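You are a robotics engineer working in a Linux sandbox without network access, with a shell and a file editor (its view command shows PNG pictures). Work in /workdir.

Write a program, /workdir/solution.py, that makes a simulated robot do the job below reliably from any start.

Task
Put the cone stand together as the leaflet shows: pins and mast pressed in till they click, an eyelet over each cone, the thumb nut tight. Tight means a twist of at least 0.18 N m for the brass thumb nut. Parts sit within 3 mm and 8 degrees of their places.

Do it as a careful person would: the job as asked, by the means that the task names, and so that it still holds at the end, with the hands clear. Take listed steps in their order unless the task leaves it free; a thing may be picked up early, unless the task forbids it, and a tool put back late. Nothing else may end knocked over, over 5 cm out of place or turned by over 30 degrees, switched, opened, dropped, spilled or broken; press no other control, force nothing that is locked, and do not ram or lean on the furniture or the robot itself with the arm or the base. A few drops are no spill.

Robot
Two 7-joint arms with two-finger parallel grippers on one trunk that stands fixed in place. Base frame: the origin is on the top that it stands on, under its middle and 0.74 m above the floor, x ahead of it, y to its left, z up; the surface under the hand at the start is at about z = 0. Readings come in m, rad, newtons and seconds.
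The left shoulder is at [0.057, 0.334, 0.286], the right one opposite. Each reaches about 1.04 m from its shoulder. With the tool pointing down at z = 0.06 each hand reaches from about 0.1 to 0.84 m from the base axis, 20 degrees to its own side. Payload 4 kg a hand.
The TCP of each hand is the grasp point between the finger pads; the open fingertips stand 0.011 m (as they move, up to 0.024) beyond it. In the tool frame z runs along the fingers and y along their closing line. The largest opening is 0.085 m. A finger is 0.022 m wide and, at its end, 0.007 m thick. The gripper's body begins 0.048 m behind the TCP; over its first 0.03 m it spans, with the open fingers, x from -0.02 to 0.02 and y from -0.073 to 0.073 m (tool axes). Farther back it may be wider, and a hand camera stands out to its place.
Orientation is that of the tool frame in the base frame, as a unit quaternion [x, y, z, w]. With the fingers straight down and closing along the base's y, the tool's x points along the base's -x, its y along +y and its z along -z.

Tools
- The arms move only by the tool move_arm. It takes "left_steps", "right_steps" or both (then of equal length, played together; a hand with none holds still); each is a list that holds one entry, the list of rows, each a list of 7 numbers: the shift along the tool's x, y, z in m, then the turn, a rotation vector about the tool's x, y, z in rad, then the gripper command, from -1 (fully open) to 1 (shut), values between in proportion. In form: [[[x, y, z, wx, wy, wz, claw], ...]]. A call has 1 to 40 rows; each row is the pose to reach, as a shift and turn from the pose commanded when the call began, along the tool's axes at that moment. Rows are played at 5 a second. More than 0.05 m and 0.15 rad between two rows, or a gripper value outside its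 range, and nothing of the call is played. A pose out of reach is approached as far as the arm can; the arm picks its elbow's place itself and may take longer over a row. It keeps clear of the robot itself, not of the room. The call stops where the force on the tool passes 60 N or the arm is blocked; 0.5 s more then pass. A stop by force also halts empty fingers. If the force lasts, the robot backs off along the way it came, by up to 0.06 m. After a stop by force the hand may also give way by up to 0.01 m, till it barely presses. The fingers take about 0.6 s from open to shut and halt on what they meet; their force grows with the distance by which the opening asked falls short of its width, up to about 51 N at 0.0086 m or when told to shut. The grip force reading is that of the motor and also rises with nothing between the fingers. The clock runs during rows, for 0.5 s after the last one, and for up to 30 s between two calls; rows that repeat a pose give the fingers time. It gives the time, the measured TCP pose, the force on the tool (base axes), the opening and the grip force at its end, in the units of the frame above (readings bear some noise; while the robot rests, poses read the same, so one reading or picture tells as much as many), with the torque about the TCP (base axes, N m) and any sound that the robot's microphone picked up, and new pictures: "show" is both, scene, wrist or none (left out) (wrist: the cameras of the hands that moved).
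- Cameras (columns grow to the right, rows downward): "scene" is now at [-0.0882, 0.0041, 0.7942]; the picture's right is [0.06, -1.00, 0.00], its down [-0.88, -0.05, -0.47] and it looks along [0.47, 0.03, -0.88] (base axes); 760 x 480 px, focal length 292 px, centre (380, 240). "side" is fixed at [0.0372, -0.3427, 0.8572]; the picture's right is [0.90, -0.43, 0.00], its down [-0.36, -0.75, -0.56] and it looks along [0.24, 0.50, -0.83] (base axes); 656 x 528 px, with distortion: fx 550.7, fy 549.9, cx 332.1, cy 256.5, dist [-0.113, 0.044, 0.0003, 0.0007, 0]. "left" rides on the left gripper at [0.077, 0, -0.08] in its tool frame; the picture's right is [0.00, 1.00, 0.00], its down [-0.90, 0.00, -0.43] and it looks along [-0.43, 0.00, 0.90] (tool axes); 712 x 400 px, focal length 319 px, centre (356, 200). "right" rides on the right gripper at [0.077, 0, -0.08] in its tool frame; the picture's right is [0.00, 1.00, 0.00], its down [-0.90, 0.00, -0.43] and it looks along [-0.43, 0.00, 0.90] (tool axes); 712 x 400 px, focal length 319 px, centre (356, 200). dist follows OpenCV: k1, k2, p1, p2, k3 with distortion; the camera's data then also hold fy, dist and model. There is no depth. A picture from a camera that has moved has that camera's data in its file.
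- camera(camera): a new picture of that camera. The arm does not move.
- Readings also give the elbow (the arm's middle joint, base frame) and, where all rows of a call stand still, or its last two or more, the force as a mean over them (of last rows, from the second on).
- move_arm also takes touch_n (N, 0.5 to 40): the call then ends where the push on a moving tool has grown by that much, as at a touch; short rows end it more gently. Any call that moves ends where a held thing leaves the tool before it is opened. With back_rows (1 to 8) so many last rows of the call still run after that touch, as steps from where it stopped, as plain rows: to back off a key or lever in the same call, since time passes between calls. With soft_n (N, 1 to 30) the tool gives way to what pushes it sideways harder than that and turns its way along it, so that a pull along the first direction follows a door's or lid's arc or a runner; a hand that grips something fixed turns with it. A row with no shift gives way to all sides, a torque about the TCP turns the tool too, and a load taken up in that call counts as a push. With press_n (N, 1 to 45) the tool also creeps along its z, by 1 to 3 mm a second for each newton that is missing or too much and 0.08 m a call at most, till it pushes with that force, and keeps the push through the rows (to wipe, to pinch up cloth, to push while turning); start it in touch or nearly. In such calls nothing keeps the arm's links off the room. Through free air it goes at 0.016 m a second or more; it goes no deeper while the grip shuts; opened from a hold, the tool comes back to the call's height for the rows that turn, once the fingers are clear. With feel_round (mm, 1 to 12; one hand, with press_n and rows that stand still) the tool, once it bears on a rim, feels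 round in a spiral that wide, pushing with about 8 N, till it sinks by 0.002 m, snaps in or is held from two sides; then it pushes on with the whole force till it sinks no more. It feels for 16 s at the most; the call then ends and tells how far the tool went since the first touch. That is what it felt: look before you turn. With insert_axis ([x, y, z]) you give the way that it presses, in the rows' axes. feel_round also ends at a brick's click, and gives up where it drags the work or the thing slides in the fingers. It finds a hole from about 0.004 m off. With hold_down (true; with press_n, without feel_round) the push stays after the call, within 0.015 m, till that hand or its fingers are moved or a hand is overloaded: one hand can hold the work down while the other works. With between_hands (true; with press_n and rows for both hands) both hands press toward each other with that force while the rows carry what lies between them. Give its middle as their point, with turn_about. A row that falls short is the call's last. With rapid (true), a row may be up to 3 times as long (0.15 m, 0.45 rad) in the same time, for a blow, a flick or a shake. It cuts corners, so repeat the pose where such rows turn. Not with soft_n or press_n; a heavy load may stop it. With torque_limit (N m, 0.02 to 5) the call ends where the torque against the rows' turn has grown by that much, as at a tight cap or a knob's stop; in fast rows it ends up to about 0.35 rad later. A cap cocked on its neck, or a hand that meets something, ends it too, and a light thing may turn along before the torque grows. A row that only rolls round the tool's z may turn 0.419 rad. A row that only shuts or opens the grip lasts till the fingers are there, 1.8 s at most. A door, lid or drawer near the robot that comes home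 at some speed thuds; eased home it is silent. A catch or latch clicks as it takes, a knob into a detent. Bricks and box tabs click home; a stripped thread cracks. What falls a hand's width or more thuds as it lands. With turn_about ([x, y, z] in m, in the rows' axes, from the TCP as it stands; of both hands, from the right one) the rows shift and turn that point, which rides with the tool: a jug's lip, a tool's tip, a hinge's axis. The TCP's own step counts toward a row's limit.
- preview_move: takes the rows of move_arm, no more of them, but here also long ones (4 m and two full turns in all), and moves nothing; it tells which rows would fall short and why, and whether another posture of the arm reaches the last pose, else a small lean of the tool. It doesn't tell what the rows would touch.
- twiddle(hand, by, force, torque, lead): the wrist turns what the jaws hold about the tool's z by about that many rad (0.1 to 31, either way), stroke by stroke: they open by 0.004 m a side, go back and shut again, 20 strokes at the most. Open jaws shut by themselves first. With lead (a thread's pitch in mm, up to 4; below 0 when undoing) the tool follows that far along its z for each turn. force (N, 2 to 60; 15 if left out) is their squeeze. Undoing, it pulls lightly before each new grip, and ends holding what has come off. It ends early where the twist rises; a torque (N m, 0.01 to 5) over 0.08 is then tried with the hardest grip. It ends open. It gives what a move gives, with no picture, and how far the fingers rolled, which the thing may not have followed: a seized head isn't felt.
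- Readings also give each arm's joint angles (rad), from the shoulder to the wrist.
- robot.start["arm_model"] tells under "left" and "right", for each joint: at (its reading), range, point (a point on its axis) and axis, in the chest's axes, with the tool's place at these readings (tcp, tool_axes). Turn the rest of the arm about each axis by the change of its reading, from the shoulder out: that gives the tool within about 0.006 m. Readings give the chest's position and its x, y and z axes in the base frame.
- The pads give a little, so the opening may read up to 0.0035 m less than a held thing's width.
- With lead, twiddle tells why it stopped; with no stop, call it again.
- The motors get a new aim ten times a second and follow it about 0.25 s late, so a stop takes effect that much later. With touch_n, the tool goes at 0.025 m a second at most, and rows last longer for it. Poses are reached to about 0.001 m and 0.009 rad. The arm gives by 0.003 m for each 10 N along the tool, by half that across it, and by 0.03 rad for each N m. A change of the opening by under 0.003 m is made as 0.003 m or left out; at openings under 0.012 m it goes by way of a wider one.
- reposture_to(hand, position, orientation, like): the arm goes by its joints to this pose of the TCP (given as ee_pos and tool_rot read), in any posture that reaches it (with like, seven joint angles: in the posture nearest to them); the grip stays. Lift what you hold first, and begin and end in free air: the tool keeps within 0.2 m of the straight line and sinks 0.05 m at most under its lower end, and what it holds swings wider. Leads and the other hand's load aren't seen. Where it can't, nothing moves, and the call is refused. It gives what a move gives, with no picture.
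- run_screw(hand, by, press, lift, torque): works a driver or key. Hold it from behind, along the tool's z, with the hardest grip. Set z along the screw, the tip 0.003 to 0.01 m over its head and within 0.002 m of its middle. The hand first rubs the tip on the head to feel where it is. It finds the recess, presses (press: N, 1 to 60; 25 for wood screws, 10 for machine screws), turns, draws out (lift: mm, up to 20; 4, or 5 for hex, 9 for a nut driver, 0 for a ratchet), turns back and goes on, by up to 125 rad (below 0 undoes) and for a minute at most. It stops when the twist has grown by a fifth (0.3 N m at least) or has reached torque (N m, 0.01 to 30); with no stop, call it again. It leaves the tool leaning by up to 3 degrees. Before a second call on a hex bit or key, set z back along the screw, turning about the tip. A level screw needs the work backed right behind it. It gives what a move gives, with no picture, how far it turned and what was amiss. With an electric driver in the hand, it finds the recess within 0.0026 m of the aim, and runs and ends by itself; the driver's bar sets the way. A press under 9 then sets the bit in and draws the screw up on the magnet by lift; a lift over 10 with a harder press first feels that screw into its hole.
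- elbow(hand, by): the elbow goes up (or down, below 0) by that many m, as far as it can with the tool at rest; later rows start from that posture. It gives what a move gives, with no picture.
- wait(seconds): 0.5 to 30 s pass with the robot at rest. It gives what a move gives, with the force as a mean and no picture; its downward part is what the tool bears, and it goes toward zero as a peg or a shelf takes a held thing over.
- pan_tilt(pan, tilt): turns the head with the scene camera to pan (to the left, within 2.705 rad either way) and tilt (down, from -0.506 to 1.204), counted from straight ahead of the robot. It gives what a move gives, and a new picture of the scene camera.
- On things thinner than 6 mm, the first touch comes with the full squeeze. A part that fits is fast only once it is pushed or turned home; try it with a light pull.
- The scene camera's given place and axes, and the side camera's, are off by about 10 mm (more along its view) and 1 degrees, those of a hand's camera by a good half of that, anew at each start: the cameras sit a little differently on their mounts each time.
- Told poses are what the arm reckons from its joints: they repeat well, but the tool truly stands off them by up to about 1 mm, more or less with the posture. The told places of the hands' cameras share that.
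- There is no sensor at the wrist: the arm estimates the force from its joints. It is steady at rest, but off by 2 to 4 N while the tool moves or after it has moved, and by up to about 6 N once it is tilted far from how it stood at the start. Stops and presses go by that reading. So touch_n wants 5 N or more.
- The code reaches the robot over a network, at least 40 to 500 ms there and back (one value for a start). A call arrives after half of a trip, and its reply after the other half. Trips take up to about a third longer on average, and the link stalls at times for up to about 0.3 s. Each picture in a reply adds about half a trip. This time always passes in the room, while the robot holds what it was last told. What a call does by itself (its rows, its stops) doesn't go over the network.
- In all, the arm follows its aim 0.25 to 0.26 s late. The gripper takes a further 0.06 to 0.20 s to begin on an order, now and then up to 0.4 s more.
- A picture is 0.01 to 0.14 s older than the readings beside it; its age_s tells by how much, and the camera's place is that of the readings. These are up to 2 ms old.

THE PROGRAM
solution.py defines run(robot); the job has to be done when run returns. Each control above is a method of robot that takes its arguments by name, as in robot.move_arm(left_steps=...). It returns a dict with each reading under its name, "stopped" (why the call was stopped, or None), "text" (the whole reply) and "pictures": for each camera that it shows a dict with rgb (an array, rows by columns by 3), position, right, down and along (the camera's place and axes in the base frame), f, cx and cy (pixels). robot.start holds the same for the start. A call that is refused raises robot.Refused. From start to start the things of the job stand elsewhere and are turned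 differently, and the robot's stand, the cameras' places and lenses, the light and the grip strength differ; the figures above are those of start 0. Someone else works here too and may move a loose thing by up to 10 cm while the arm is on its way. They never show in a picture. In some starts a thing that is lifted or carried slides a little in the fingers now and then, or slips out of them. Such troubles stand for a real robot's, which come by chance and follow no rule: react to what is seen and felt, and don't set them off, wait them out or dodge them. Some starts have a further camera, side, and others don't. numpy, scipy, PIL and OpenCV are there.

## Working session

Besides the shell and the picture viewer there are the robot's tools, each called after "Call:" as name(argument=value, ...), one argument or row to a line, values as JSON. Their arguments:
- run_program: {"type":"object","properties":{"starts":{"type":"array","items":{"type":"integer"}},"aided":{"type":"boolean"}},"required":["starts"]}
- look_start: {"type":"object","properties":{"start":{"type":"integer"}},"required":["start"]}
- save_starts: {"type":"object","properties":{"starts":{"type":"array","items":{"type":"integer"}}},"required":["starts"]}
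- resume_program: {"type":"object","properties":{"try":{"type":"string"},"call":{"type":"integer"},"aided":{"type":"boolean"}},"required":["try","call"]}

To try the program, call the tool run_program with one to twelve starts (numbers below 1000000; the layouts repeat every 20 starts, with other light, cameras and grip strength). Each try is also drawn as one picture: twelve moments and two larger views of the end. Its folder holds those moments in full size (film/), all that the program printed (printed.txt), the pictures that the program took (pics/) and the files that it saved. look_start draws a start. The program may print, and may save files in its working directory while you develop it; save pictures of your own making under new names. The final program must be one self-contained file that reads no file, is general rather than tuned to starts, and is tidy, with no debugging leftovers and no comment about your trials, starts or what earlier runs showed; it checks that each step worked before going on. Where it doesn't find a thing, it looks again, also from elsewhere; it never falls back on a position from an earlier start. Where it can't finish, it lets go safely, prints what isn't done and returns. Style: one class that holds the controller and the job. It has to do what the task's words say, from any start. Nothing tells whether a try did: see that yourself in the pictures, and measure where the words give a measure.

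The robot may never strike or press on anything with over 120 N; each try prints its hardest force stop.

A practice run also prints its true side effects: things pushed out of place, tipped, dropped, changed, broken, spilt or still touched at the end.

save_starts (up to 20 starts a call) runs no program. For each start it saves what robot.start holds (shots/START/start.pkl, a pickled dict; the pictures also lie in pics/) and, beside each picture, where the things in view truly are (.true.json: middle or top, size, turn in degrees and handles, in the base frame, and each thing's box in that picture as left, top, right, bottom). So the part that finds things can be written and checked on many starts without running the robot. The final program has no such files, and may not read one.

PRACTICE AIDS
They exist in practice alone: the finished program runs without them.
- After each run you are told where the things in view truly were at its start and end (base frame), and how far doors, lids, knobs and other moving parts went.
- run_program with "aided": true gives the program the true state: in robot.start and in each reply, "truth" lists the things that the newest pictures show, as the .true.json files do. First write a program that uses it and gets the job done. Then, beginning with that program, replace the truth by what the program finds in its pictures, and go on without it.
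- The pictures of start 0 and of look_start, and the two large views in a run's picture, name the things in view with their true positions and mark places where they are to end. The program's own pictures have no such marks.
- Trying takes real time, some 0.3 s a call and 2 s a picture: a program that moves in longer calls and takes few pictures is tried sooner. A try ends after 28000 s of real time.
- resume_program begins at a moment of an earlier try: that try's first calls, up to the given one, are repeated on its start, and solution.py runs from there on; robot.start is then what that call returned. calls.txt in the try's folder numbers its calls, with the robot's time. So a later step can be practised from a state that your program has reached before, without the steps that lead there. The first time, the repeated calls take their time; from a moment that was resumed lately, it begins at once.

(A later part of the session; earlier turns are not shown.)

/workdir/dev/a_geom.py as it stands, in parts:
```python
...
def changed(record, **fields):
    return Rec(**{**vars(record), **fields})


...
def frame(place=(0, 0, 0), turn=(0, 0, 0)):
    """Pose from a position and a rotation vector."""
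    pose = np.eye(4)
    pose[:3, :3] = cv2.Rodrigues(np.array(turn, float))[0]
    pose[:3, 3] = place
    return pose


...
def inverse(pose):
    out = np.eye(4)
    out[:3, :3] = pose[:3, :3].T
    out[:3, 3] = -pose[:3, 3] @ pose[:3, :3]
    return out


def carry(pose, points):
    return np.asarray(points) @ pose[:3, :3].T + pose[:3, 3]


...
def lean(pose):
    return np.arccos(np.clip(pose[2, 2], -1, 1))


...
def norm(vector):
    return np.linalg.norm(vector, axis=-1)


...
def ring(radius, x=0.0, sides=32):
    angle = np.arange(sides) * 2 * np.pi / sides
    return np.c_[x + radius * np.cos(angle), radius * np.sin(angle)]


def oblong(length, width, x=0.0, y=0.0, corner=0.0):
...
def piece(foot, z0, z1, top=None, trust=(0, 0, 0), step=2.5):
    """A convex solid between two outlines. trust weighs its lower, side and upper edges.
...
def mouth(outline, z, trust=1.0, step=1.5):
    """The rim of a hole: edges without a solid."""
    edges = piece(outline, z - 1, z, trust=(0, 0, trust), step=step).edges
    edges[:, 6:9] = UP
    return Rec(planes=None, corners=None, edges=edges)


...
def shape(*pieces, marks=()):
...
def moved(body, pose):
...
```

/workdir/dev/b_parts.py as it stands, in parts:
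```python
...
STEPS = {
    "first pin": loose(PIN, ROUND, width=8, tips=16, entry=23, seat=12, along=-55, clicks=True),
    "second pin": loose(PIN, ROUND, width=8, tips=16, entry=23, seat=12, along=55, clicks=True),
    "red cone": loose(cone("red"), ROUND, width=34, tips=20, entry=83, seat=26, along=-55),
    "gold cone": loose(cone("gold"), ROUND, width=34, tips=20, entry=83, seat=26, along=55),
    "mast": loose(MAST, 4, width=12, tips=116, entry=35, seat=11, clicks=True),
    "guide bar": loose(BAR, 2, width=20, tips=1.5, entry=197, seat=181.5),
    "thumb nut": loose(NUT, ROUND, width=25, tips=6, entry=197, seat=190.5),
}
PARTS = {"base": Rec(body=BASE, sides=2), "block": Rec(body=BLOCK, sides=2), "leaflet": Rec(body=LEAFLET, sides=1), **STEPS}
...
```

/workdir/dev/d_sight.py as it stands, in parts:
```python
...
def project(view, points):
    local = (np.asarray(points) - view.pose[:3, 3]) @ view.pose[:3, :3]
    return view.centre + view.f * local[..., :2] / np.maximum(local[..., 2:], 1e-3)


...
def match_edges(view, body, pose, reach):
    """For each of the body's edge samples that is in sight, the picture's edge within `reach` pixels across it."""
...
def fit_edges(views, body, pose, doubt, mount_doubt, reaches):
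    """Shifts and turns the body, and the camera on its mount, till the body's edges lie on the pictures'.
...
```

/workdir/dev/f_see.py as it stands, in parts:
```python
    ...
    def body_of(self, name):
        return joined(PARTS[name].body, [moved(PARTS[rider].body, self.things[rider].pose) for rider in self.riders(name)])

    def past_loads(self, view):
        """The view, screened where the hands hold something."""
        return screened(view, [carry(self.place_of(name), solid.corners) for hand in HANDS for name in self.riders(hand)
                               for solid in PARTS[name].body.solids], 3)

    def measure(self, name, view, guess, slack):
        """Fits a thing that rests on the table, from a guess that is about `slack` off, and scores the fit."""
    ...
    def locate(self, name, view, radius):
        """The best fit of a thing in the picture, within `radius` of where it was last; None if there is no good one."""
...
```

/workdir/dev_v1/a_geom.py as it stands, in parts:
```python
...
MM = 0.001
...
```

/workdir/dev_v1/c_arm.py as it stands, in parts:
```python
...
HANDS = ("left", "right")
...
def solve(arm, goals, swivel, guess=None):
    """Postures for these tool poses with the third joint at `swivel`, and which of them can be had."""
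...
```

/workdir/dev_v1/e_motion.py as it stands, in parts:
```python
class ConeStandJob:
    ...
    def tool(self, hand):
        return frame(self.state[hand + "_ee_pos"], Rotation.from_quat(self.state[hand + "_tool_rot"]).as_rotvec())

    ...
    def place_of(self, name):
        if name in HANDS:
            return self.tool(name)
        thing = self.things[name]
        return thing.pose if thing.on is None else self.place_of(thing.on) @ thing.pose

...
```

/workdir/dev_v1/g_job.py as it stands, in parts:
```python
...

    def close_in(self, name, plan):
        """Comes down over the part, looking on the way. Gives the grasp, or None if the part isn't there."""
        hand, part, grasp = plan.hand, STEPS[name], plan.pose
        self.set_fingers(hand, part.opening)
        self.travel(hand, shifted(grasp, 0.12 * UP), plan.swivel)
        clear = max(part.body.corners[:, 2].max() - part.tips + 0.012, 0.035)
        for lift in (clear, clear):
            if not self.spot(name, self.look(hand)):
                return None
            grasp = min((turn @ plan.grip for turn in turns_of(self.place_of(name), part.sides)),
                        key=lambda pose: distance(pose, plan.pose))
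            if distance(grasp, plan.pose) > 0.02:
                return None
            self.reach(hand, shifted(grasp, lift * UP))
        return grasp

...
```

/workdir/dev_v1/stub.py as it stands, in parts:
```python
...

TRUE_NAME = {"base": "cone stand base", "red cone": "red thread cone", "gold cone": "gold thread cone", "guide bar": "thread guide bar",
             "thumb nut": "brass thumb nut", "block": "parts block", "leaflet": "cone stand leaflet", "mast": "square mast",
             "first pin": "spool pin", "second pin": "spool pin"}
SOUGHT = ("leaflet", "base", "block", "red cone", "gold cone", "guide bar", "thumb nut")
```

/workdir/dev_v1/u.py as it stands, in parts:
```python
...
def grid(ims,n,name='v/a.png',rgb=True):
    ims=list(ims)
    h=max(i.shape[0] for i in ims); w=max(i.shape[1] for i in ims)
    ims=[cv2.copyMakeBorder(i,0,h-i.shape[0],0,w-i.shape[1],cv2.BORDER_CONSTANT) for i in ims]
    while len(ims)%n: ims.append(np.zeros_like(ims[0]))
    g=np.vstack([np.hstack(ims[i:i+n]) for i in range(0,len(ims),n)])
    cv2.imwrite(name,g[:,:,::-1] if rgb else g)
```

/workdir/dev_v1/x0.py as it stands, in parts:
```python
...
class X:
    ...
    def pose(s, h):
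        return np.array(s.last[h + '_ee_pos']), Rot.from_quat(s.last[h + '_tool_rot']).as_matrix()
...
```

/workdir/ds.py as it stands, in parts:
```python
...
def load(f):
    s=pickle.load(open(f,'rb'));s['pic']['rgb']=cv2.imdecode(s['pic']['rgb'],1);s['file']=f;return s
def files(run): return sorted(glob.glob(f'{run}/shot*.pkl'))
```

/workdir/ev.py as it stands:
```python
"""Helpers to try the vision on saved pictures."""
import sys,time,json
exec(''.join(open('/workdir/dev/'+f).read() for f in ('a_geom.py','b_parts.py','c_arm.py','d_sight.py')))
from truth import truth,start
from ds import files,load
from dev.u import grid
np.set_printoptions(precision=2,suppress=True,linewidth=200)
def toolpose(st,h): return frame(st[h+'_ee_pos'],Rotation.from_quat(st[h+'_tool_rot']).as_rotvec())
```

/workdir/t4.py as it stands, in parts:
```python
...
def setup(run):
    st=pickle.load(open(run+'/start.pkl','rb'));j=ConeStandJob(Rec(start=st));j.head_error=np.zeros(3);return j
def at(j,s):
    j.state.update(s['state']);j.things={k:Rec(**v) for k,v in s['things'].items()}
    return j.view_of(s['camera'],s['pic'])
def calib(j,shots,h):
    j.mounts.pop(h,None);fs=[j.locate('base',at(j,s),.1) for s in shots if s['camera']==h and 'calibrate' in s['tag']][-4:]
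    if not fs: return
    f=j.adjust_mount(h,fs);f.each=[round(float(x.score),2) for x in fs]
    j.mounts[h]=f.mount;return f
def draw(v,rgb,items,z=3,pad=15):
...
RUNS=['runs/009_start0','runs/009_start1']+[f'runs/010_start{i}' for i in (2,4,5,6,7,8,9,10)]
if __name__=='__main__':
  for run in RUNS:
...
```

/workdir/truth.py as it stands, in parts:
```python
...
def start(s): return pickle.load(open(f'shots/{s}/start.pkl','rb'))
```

```bash
cd /workdir && cat >> dev/f_see.py <<'E'

    def measure_load(self, name, view):
        """Measures how the part sits in the fingers, where it may have slid."""
        thing = self.things[name]
        view = changed(view, pose=inverse(self.tool(thing.on)) @ view.pose)
        down = -self.tool(thing.on)[2, :3]
        body, fits = moved(PARTS[name].body, thing.pose), []
        for slide in np.arange(-4, 29, 4) * MM:
            fit = fit_edges([view], body, frame(slide * down), [2 * MM, 0.3 * MM, 3 * MM, 0.004, 0.03, 0.004], view.doubt,
                            [9, 7, 5, 3, 2, 1.5, 1.5])
            fit.score = fit.support - 3 * norm(fit.pose[:3, 3])
            fits.append(fit)
        best = max(fits, key=lambda fit: fit.score)
        best.inside = best.pose @ thing.pose
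        best.all = fits
        return best
E
cat > t6.py <<'E'
src=open('t4.py').read();exec(src[:src.index("if __name__")])
TN={"base": "cone stand base", "red cone": "red thread cone", "gold cone": "gold thread cone", "guide bar": "thread guide bar","thumb nut": "brass thumb nut", "block": "parts block", "mast": "square mast","first pin": "spool pin", "second pin": "spool pin"}
def terr(s,name,pose):
    c=carry(pose,PARTS[name].body.middle);ts=[t for t in s['truth'] if t['name']==TN[name]]
    if not ts: return np.full(3,np.nan),None
    t=min(ts,key=lambda t:norm(t['centre']-c));return (c-t['centre'])*1e3,t
def prep(run):
    j=setup(run);shots=[load(f) for f in files(run)]
    mf=run+'/mounts.pkl'
    try: j.mounts=pickle.load(open(mf,'rb'))
    except FileNotFoundError:
        for h in HANDS: calib(j,shots,h)
        pickle.dump(j.mounts,open(mf,'wb'))
    return j,shots
if __name__=='__main__':
  st={};bad=[]
  for run in RUNS:
    j,shots=prep(run)
    for s in shots:
        if s['camera'] not in HANDS or 'calibrate' in s['tag'] or len(s['done'])>6: continue
        name=list(STEPS)[len(s['done'])];v=at(j,s)
        if 'close_in' in s['tag']:
            n=j.things[name].on or name;f=j.locate(n,v,.15);k=('pick',name);b=j.body_of(n)
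            res=[(k,n,f,b)]
        elif 'line_up' in s['tag']:
            f=j.locate('base',v,.15);res=[(('seat',name),'base',f,j.body_of('base'))]
            g=j.measure_load(name,v);g.slide=g.pose;g.pose=j.tool(s['camera'])@g.inside;g.view=changed(v,pose=v.pose@g.mount);g.score=g.support;res.append((('held',name),name,g,PARTS[name].body))
        else: continue
        for k,n,f,b in res:
            if f is None: print('none',s['file'],k);continue
            e,t=terr(s,n,f.pose);e=e@j.tool(s['camera'])[:3,:3]
            st.setdefault(k,[]).append(np.r_[e,f.score,f.support,f.share,np.degrees(lean(f.pose))])
            if np.nanmax(np.abs(np.r_[e,0]))>2.2 or f.score<.35: print(s['file'],k,e,f'{f.score:.2f}',t and t['tilt'],f'{np.degrees(lean(f.pose)):.1f}')
  for k,x in sorted(st.items()): x=np.array(x);print(k,len(x),'mean',np.nanmean(x,0),'sd',np.nanstd(x[:,:3],0),'min',x[:,3:6].min(0))
E
time OMP_NUM_THREADS=1 python3 t6.py
```

```text
runs/009_start0/shot028.pkl ('held', 'mast') [ 0.76 -0.08 -4.13] 0.84 0 0.2
none runs/009_start0/shot039.pkl ('pick', 'thumb nut')
none runs/009_start0/shot041.pkl ('pick', 'thumb nut')
none runs/009_start1/shot013.pkl ('seat', 'second pin')
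runs/010_start2/shot017.pkl ('held', 'red cone') [-2.82  0.    1.99] 0.55 0 2.0
none runs/010_start4/shot008.pkl ('seat', 'first pin')
runs/010_start4/shot017.pkl ('held', 'red cone') [ 0.41  0.3  -2.86] 0.56 0 0.4
runs/010_start4/shot018.pkl ('held', 'red cone') [ 0.01 -0.04 -2.69] 0.52 0 0.6
runs/010_start4/shot023.pkl ('held', 'gold cone') [-2.3   0.54  0.94] 0.52 0 1.7
none runs/010_start5/shot008.pkl ('seat', 'first pin')
none runs/010_start5/shot009.pkl ('seat', 'first pin')
runs/010_start6/shot013.pkl ('held', 'second pin') [-0.73  0.51  3.51] 0.62 0 1.4
runs/010_start6/shot027.pkl ('held', 'mast') [  1.38   0.22 -27.32] 0.77 0 0.5
none runs/010_start6/shot039.pkl ('pick', 'thumb nut')
none runs/010_start6/shot040.pkl ('pick', 'thumb nut')
none runs/010_start7/shot008.pkl ('seat', 'first pin')
runs/010_start8/shot044.pkl ('held', 'thumb nut') [ 1.39 -0.08 -2.21] 0.81 0 1.2
runs/010_start10/shot032.pkl ('held', 'mast') [-0.31  0.69  2.3 ] 0.88 0 0.5
('held', 'first pin') 21 mean [-0.2  -0.06 -0.15  0.71  0.71  0.42  0.36] sd [0.61 0.53 0.78] min [0.64 0.64 0.33]
('held', 'gold cone') 18 mean [-0.88 -0.07  0.54  0.55  0.55  0.73  1.21] sd [0.73 0.51 0.52] min [0.44 0.44 0.33]
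('held', 'guide bar') 18 mean [-0.13 -0.13 -0.29  0.73  0.73  0.82  0.57] sd [0.91 0.4  0.71] min [0.6  0.6  0.46]
('held', 'mast') 18 mean [-0.04  0.09 -1.08  0.76  0.76  0.51  0.49] sd [0.71 0.4  6.53] min [0.58 0.58 0.41]
('held', 'red cone') 18 mean [-0.94 -0.21  0.47  0.57  0.57  0.75  1.21] sd [0.83 0.49 1.26] min [0.51 0.51 0.53]
('held', 'second pin') 20 mean [-0.39 -0.08 -0.29  0.74  0.74  0.41  0.59] sd [0.49 0.52 1.11] min [0.62 0.62 0.32]
('held', 'thumb nut') 16 mean [ 0.5  -0.14 -0.79  0.86  0.86  0.67  0.79] sd [0.79 0.4  0.7 ] min [0.79 0.79 0.34]
('pick', 'first pin') 20 mean [ 0.12 -0.12 -0.    0.68  0.83  0.71  0.  ] sd [0.74 0.91 0.  ] min [0.5  0.75 0.45]
('pick', 'gold cone') 18 mean [-0.32 -0.23  0.    0.58  0.79  1.    0.  ] sd [0.96 0.65 0.  ] min [0.41 0.68 1.  ]
('pick', 'guide bar') 18 mean [ 0.31 -0.43  0.5   0.72  0.82  1.    0.  ] sd [0.79 0.68 0.  ] min [0.46 0.76 1.  ]
('pick', 'mast') 18 mean [-0.27  0.18  0.    0.81  0.85  1.    0.  ] sd [0.58 0.64 0.  ] min [0.75 0.8  1.  ]
('pick', 'red cone') 20 mean [-0.21 -0.36 -0.    0.56  0.78  1.    0.  ] sd [0.66 0.68 0.  ] min [0.44 0.7  1.  ]
('pick', 'second pin') 20 mean [ 0.15  0.01 -0.    0.7   0.84  0.64  0.  ] sd [0.83 0.46 0.05] min [0.64 0.76 0.55]
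('pick', 'thumb nut') 16 mean [-0.14 -0.15  0.53  0.87  0.87  1.    0.  ] sd [0.51 0.98 0.07] min [0.71 0.71 1.  ]
('seat', 'first pin') 17 mean [-0.32  0.    0.5   0.56  0.82  0.68  0.  ] sd [0.58 0.51 0.  ] min [0.45 0.78 0.4 ]
('seat', 'gold cone') 18 mean [ 0.2  -0.25  0.5   0.51  0.85  0.47  0.  ] sd [0.73 0.74 0.  ] min [0.45 0.8  0.29]
('seat', 'guide bar') 18 mean [ 0.25 -0.48  0.5   0.7   0.83  0.43  0.  ] sd [0.87 0.58 0.  ] min [0.65 0.77 0.31]
('seat', 'mast') 18 mean [0.37 0.23 0.5  0.64 0.79 0.81 0.  ] sd [0.72 0.74 0.  ] min [0.54 0.74 0.66]
('seat', 'red cone') 18 mean [-0.04 -0.01  0.5   0.53  0.87  0.39  0.  ] sd [0.64 0.56 0.  ] min [0.48 0.83 0.27]
('seat', 'second pin') 19 mean [-0.12 -0.38  0.5   0.51  0.82  0.58  0.  ] sd [0.68 0.84 0.02] min [0.43 0.73 0.3 ]
('seat', 'thumb nut') 16 mean [0.1  0.25 0.49 0.58 0.74 0.86 0.  ] sd [0.71 0.49 0.03] min [0.44 0.68 0.68]
real	1m12.788s
user	1m10.460s
sys	0m1.010s
```

```bash
cd /workdir && cat > t7.py <<'E'
src=open('t6.py').read();exec(src[:src.rindex("if __name__")])
out=[]
for a in sys.argv[1:]:
    run,i=a.split(':');run=[r for r in RUNS if r.endswith('start'+run)][0];j,shots=prep(run);s=shots[int(i)-1];v=at(j,s);name=list(STEPS)[len(s['done'])]
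    items=[(j.body_of(n),j.place_of(n)) for n in ('base',name)]
    im=s['pic']['rgb'].copy()
    for b,p in items:
        m=match_edges(v,b,p,1.5)
        if m:
            for q in project(v,carry(p,m.points)): cv2.circle(im,(int(q[0]*16),int(q[1]*16)),10,(255,0,255),-1,cv2.LINE_AA,4)
    n=name if 'close_in' in s['tag'] else 'base'
    f=j.measure(n,j.past_loads(v),j.place_of(n),.005);print(a,s['tag'],n,f.score,f.support,f.share)
    out.append(im[:,120:590])
grid(out,4)
E
python3 t7.py 0:39 0:41 6:39 6:40 4:8 1:13 6:27 0:28
```

```text
0:39 _run_code/fit/pick/close_in/look thumb nut 0.0 0.8875339300546058 1.0
0:41 _run_code/fit/pick/close_in/look thumb nut 0.0 0.8898491092869751 1.0
6:39 pick/close_in/look thumb nut 0.16698975485574535 0.8772658899017526 1.0
6:40 pick/close_in/look thumb nut 0.0 0.9536621791376595 1.0
4:8 line_up/look base 0.5011123470984349 0.8929663848885225 0.22588235294117648
1:13 _run_module_as_main/_run_code/fit/line_up/look base 0.5151552954746096 0.9031873809682097 0.18969072164948453
6:27 line_up/look base 0.6596410213917773 0.7799482798212254 0.7397058823529412
0:28 _run_module_as_main/_run_code/fit/line_up/look base 0.5977740390953867 0.7509179373337345 0.689807976366322
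```

View /workdir/v/a.png

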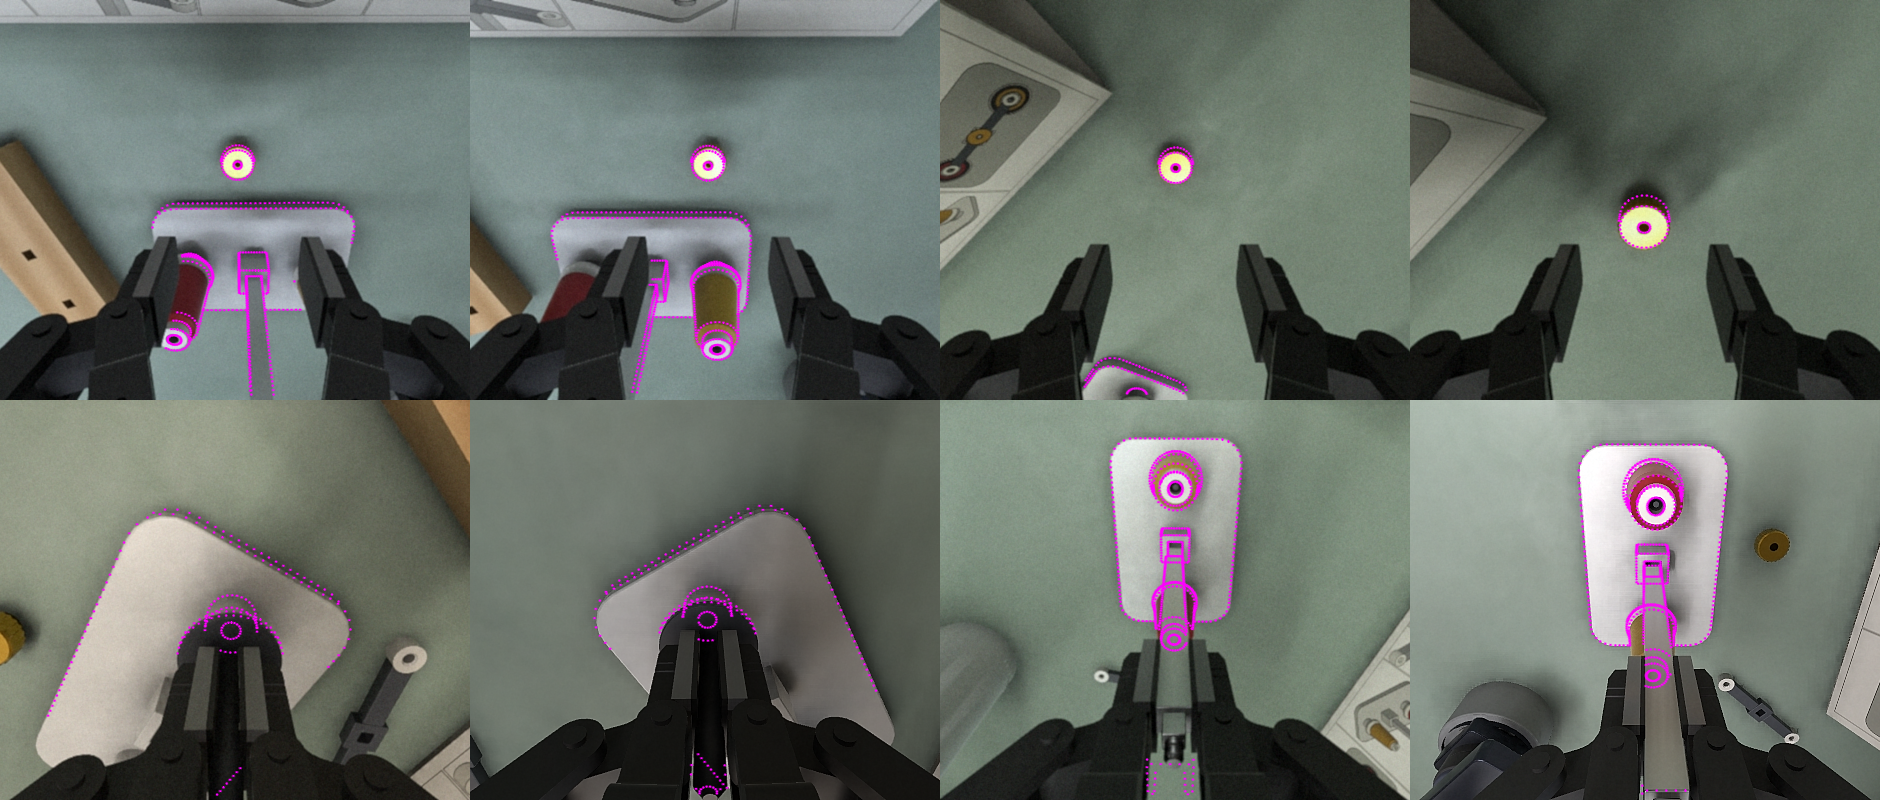

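```bash
cd /workdir && cat > t8.py <<'E'
src=open('t6.py').read();exec(src[:src.rindex("if __name__")])
out=[];Z=int(sys.argv[1]);N=int(sys.argv[2])
for a in sys.argv[3:]:
    run,i=a.split(':');run=[r for r in RUNS if r.endswith('start'+run)][0];j,shots=prep(run);s=shots[int(i)-1];v=at(j,s);name=list(STEPS)[len(s['done'])]
    if 'line_up' in s['tag']:
        g=j.measure_load(name,v);out.append(draw(changed(v,pose=v.pose@g.mount),s['pic']['rgb'],[(PARTS[name].body,j.tool(s['camera'])@g.inside)],Z,8))
    else:
        n=j.things[name].on or name;f=j.measure(n,v,j.place_of(n),.005);out.append(draw(f.view,s['pic']['rgb'],[(j.body_of(n),f.pose)],Z*2 if n!='block' else Z,8))
grid(out,N)
E
python3 t8.py 4 4 2:16 2:18 2:25 2:27
```

```text
(no output)
```

View /workdir/v/a.png

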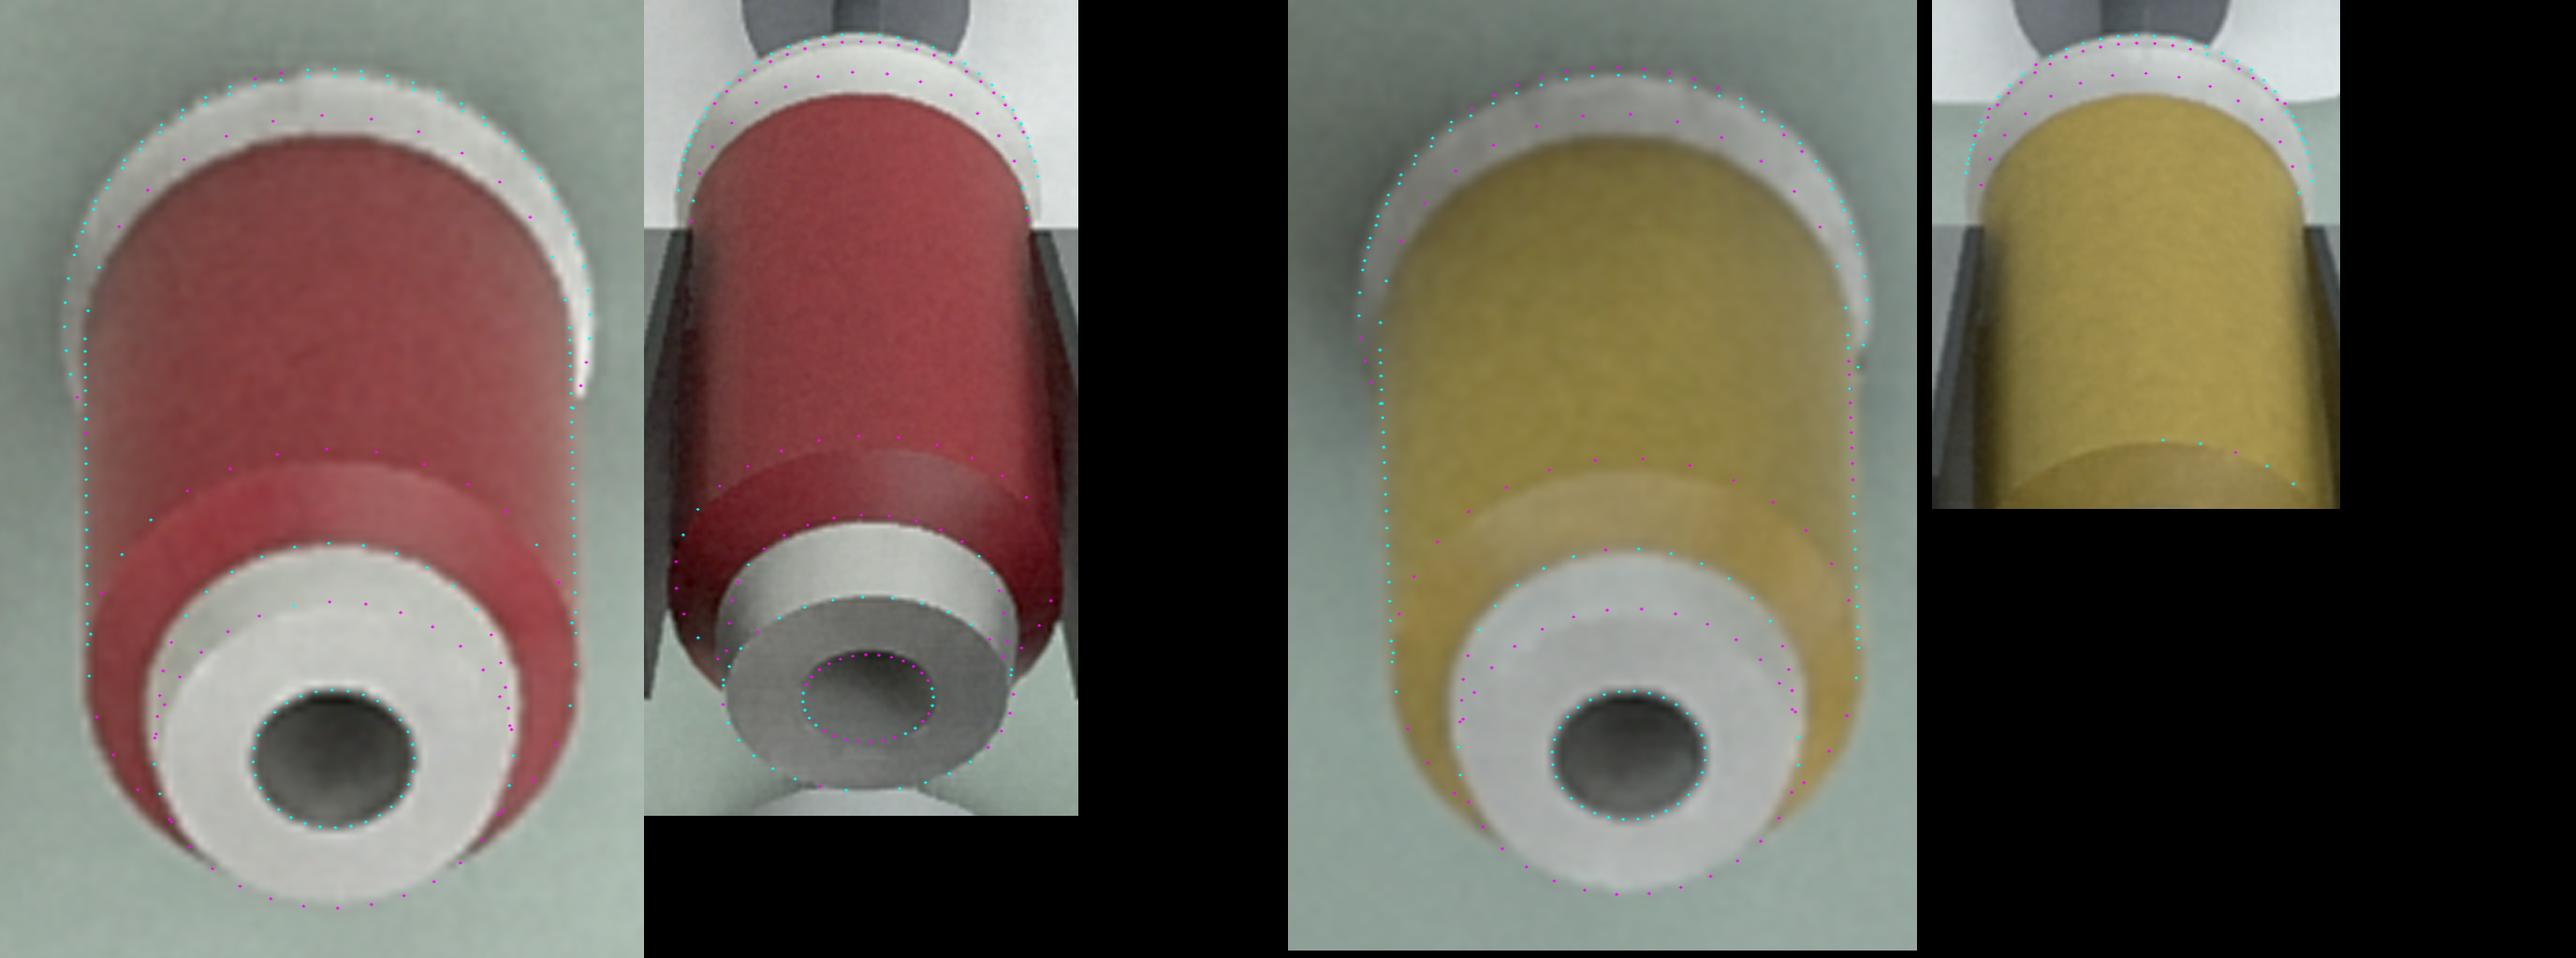

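```bash
cd /workdir && cat > t9.py <<'E'
src=open('t6.py').read();exec(src[:src.rindex("if __name__")])
def mk_cone(fr=21,fz=1,r0=18.6,z0=9,r1=14.6,z1=57,r2=11,z2=60,tr=9.7,hr=4.6):
    return shape(piece(ring(fr),0,fz,trust=(0,0,1),step=99),piece(ring(r0),z0,z1,ring(r1),trust=(1,1,.5),step=2.53),piece(ring(r1),z1,z2,ring(r2)),piece(ring(r2),z2,66,ring(tr),trust=(1,0,1),step=99),mouth(ring(hr),66,step=99))
def mk_nut(r=12.5,z0=7,z1=16,tr=11.7,tz=17,hr=3):
    return shape(piece(ring(r),z0,z1,trust=(.3,.5,0),step=2.7),piece(ring(r),z1,tz,ring(tr),trust=(0,0,1),step=99),mouth(ring(hr,0,16),tz,step=99))
def mk_pin(R=19,z0=11,z1=14,r=4,z2=68,tr=2):
    return shape(piece(ring(R,sides=48),z0,z1,trust=(1,0,1),step=99),piece(ring(r,sides=16),z1,z2,trust=(0,1,0),step=2.53),piece(ring(r,sides=16),z2,71,ring(tr,sides=16),trust=(0,.5,.5),step=99))
def mk_bar(sx=55,er=8,ez=8.5,hr=2.7,hz=8.5,aw=12,az=8,a0=.5,q=20,qz=9,qh=8.2):
    return shape(piece(oblong(102,aw),a0,az,trust=(.5,0,1)),piece(oblong(q,q),0,qz,trust=(.5,.5,1)),mouth(oblong(qh,qh),qz),
      *[p for x in(-sx,sx) for p in(piece(ring(er,x),0,ez,trust=(.2,.2,1)),mouth(ring(hr,x,16),hz))])
def mk_mast(w=12,z1=170.5,t=7.5,z2=178.5,r=3,z3=186,tr=2.3):
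    return shape(piece(oblong(w,w),0,z1,trust=(1,.5,1)),piece(oblong(t,t),z1,z2,trust=(0,1,1),step=1.5),piece(ring(r,sides=16),z2,z3-1,trust=(0,1,0),step=1.45),piece(ring(r,sides=16),z3-1,z3,ring(tr,sides=16),trust=(0,0,1)))
import inspect
key=sys.argv[1];mk=globals()['mk_'+key];par={k:float(p.default) for k,p in inspect.signature(mk).parameters.items()}
obs=[]
for run in RUNS:
    j,shots=prep(run)
    for s in shots:
        if s['camera'] not in HANDS or len(s['done'])>6 or 'calib' in s['tag']: continue
        name=list(STEPS)[len(s['done'])]
        if key not in name and not(key=='mast' and 'bar' in name and 0): continue
        v=at(j,s);pose=j.place_of(name);e,t=terr(s,name,pose)
        if t is None or norm(e)>1.6 or t['tilt']>0: continue
        v.likeness=None;T=j.tool(s['camera']);obs.append(Rec(v=v,pose=pose,start=pose.copy(),x=np.zeros(6),held=j.things[name].on in HANDS))
print(len(obs))
names=list(par);P0=np.array([par[k] for k in names])
for reach in (5,4,3,2,1.5,1.5,1.5):
    body=mk(**par);n=len(names);H=np.eye(n)*.5;g=.5*(P0-np.array([par[k] for k in names]));st=[];sup=[]
    alt=[mk(**{**par,k:par[k]+1e-3}).edges for k in names]
    for o in obs:
        m=match_edges(o.v,body,o.pose,reach)
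        if m is None: continue
        idx=np.array([np.flatnonzero((body.edges[:,:3]==p).all(1))[0] for p in m.points])
        pts=carry(o.pose,m.points);loc=(pts-o.v.pose[:3,3])@o.v.pose[:3,:3]
        bl=o.v.f/loc[:,2:]*np.c_[m.across,-(m.across*loc[:,:2]).sum(1)/loc[:,2]];bp=bl@o.v.pose[:3,:3].T
        sc=np.array([.002,.002,.0005,.002,.002,.02 if key in('bar','mast') else 0])
        A=np.c_[bp,np.cross(pts-o.pose[:3,3],bp)]*sc
        B=np.column_stack([(((a[idx,:3]-m.points)/1e-3)@o.pose[:3,:3].T*bp).sum(1) if a.shape==body.edges.shape else np.zeros(len(idx)) for a in alt])
        w=m.trust*m.strength/(1+(m.offset/max(.5,reach/3))**2)*.5
        AA=A.T@(A*w[:,None])+np.eye(6);AB=A.T@(B*w[:,None]);a=A.T@(w*m.offset)-o.x
        H+=B.T@(B*w[:,None])-AB.T@np.linalg.solve(AA,AB);g+=B.T@(w*m.offset)-AB.T@np.linalg.solve(AA,a);st.append((o,AA,AB,a,sc))
        sup.append((m.trust*m.strength*np.exp(-.5*(m.offset/.9)**2)).sum()/m.trust.sum())
    d=np.linalg.solve(H,g)
    for k,x in zip(names,d): par[k]+=x
    for o,AA,AB,a,sc in st:
        o.x+=np.linalg.solve(AA,a-AB@d);y=o.x*sc;o.pose=frame(turn=y[3:])@o.start;o.pose[:3,3]=o.start[:3,3]+y[:3]
print({k:round(float(x),2) for k,x in par.items()},'sd',np.sqrt(np.diag(np.linalg.inv(H))),'sup',np.mean(sup).round(2),'dz',np.mean([o.x[2]*.5 for o in obs if o.held]).round(2),np.mean([o.x[2]*.5 for o in obs if not o.held]).round(2))
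E
export OMP_NUM_THREADS=1; (python3 t9.py cone; python3 t9.py nut; python3 t9.py mast) & (python3 t9.py pin; python3 t9.py bar); wait
```

```text
95
{'R': 19.32, 'z0': 10.92, 'z1': 11.09, 'r': 3.93, 'z2': 68.04, 'tr': 1.67} sd [0.02 0.15 0.14 0.02 0.29 0.04] sup 0.84 dz -0.03 0.05
89
{'fr': 21.14, 'fz': 0.19, 'r0': 18.89, 'z0': 9.58, 'r1': 14.54, 'z1': 57.82, 'r2': 10.78, 'z2': 60.94, 'tr': 9.6, 'hr': 4.55} sd [0.04 0.19 0.03 0.12 0.02 0.05 0.02 0.05 0.02 0.01] sup 0.86 dz 0.22 -0.03
45
{'sx': 55.22, 'er': 8.11, 'ez': 8.77, 'hr': 2.8, 'hz': 7.95, 'aw': 12.13, 'az': 7.15, 'a0': 0.5, 'q': 19.82, 'qz': 8.57, 'qh': 8.42} sd [0.07 0.02 0.16 0.03 0.18 0.07 0.62 1.41 0.07 0.15 0.06] sup 0.8 dz 0.16 -0.05
37
{'r': 12.64, 'z0': 7.41, 'z1': 16.0, 'tr': 11.64, 'tz': 17.47, 'hr': 3.15} sd [0.1  0.55 1.41 0.05 0.44 0.04] sup 0.88 dz 0.04 -0.01
41
{'w': 11.85, 'z1': 170.68, 't': 7.17, 'z2': 178.8, 'r': 3.21, 'z3': 186.29, 'tr': 2.05} sd [0.04 0.18 0.06 0.22 0.07 0.21 0.05] sup 0.73 dz 0.0 -0.01
```

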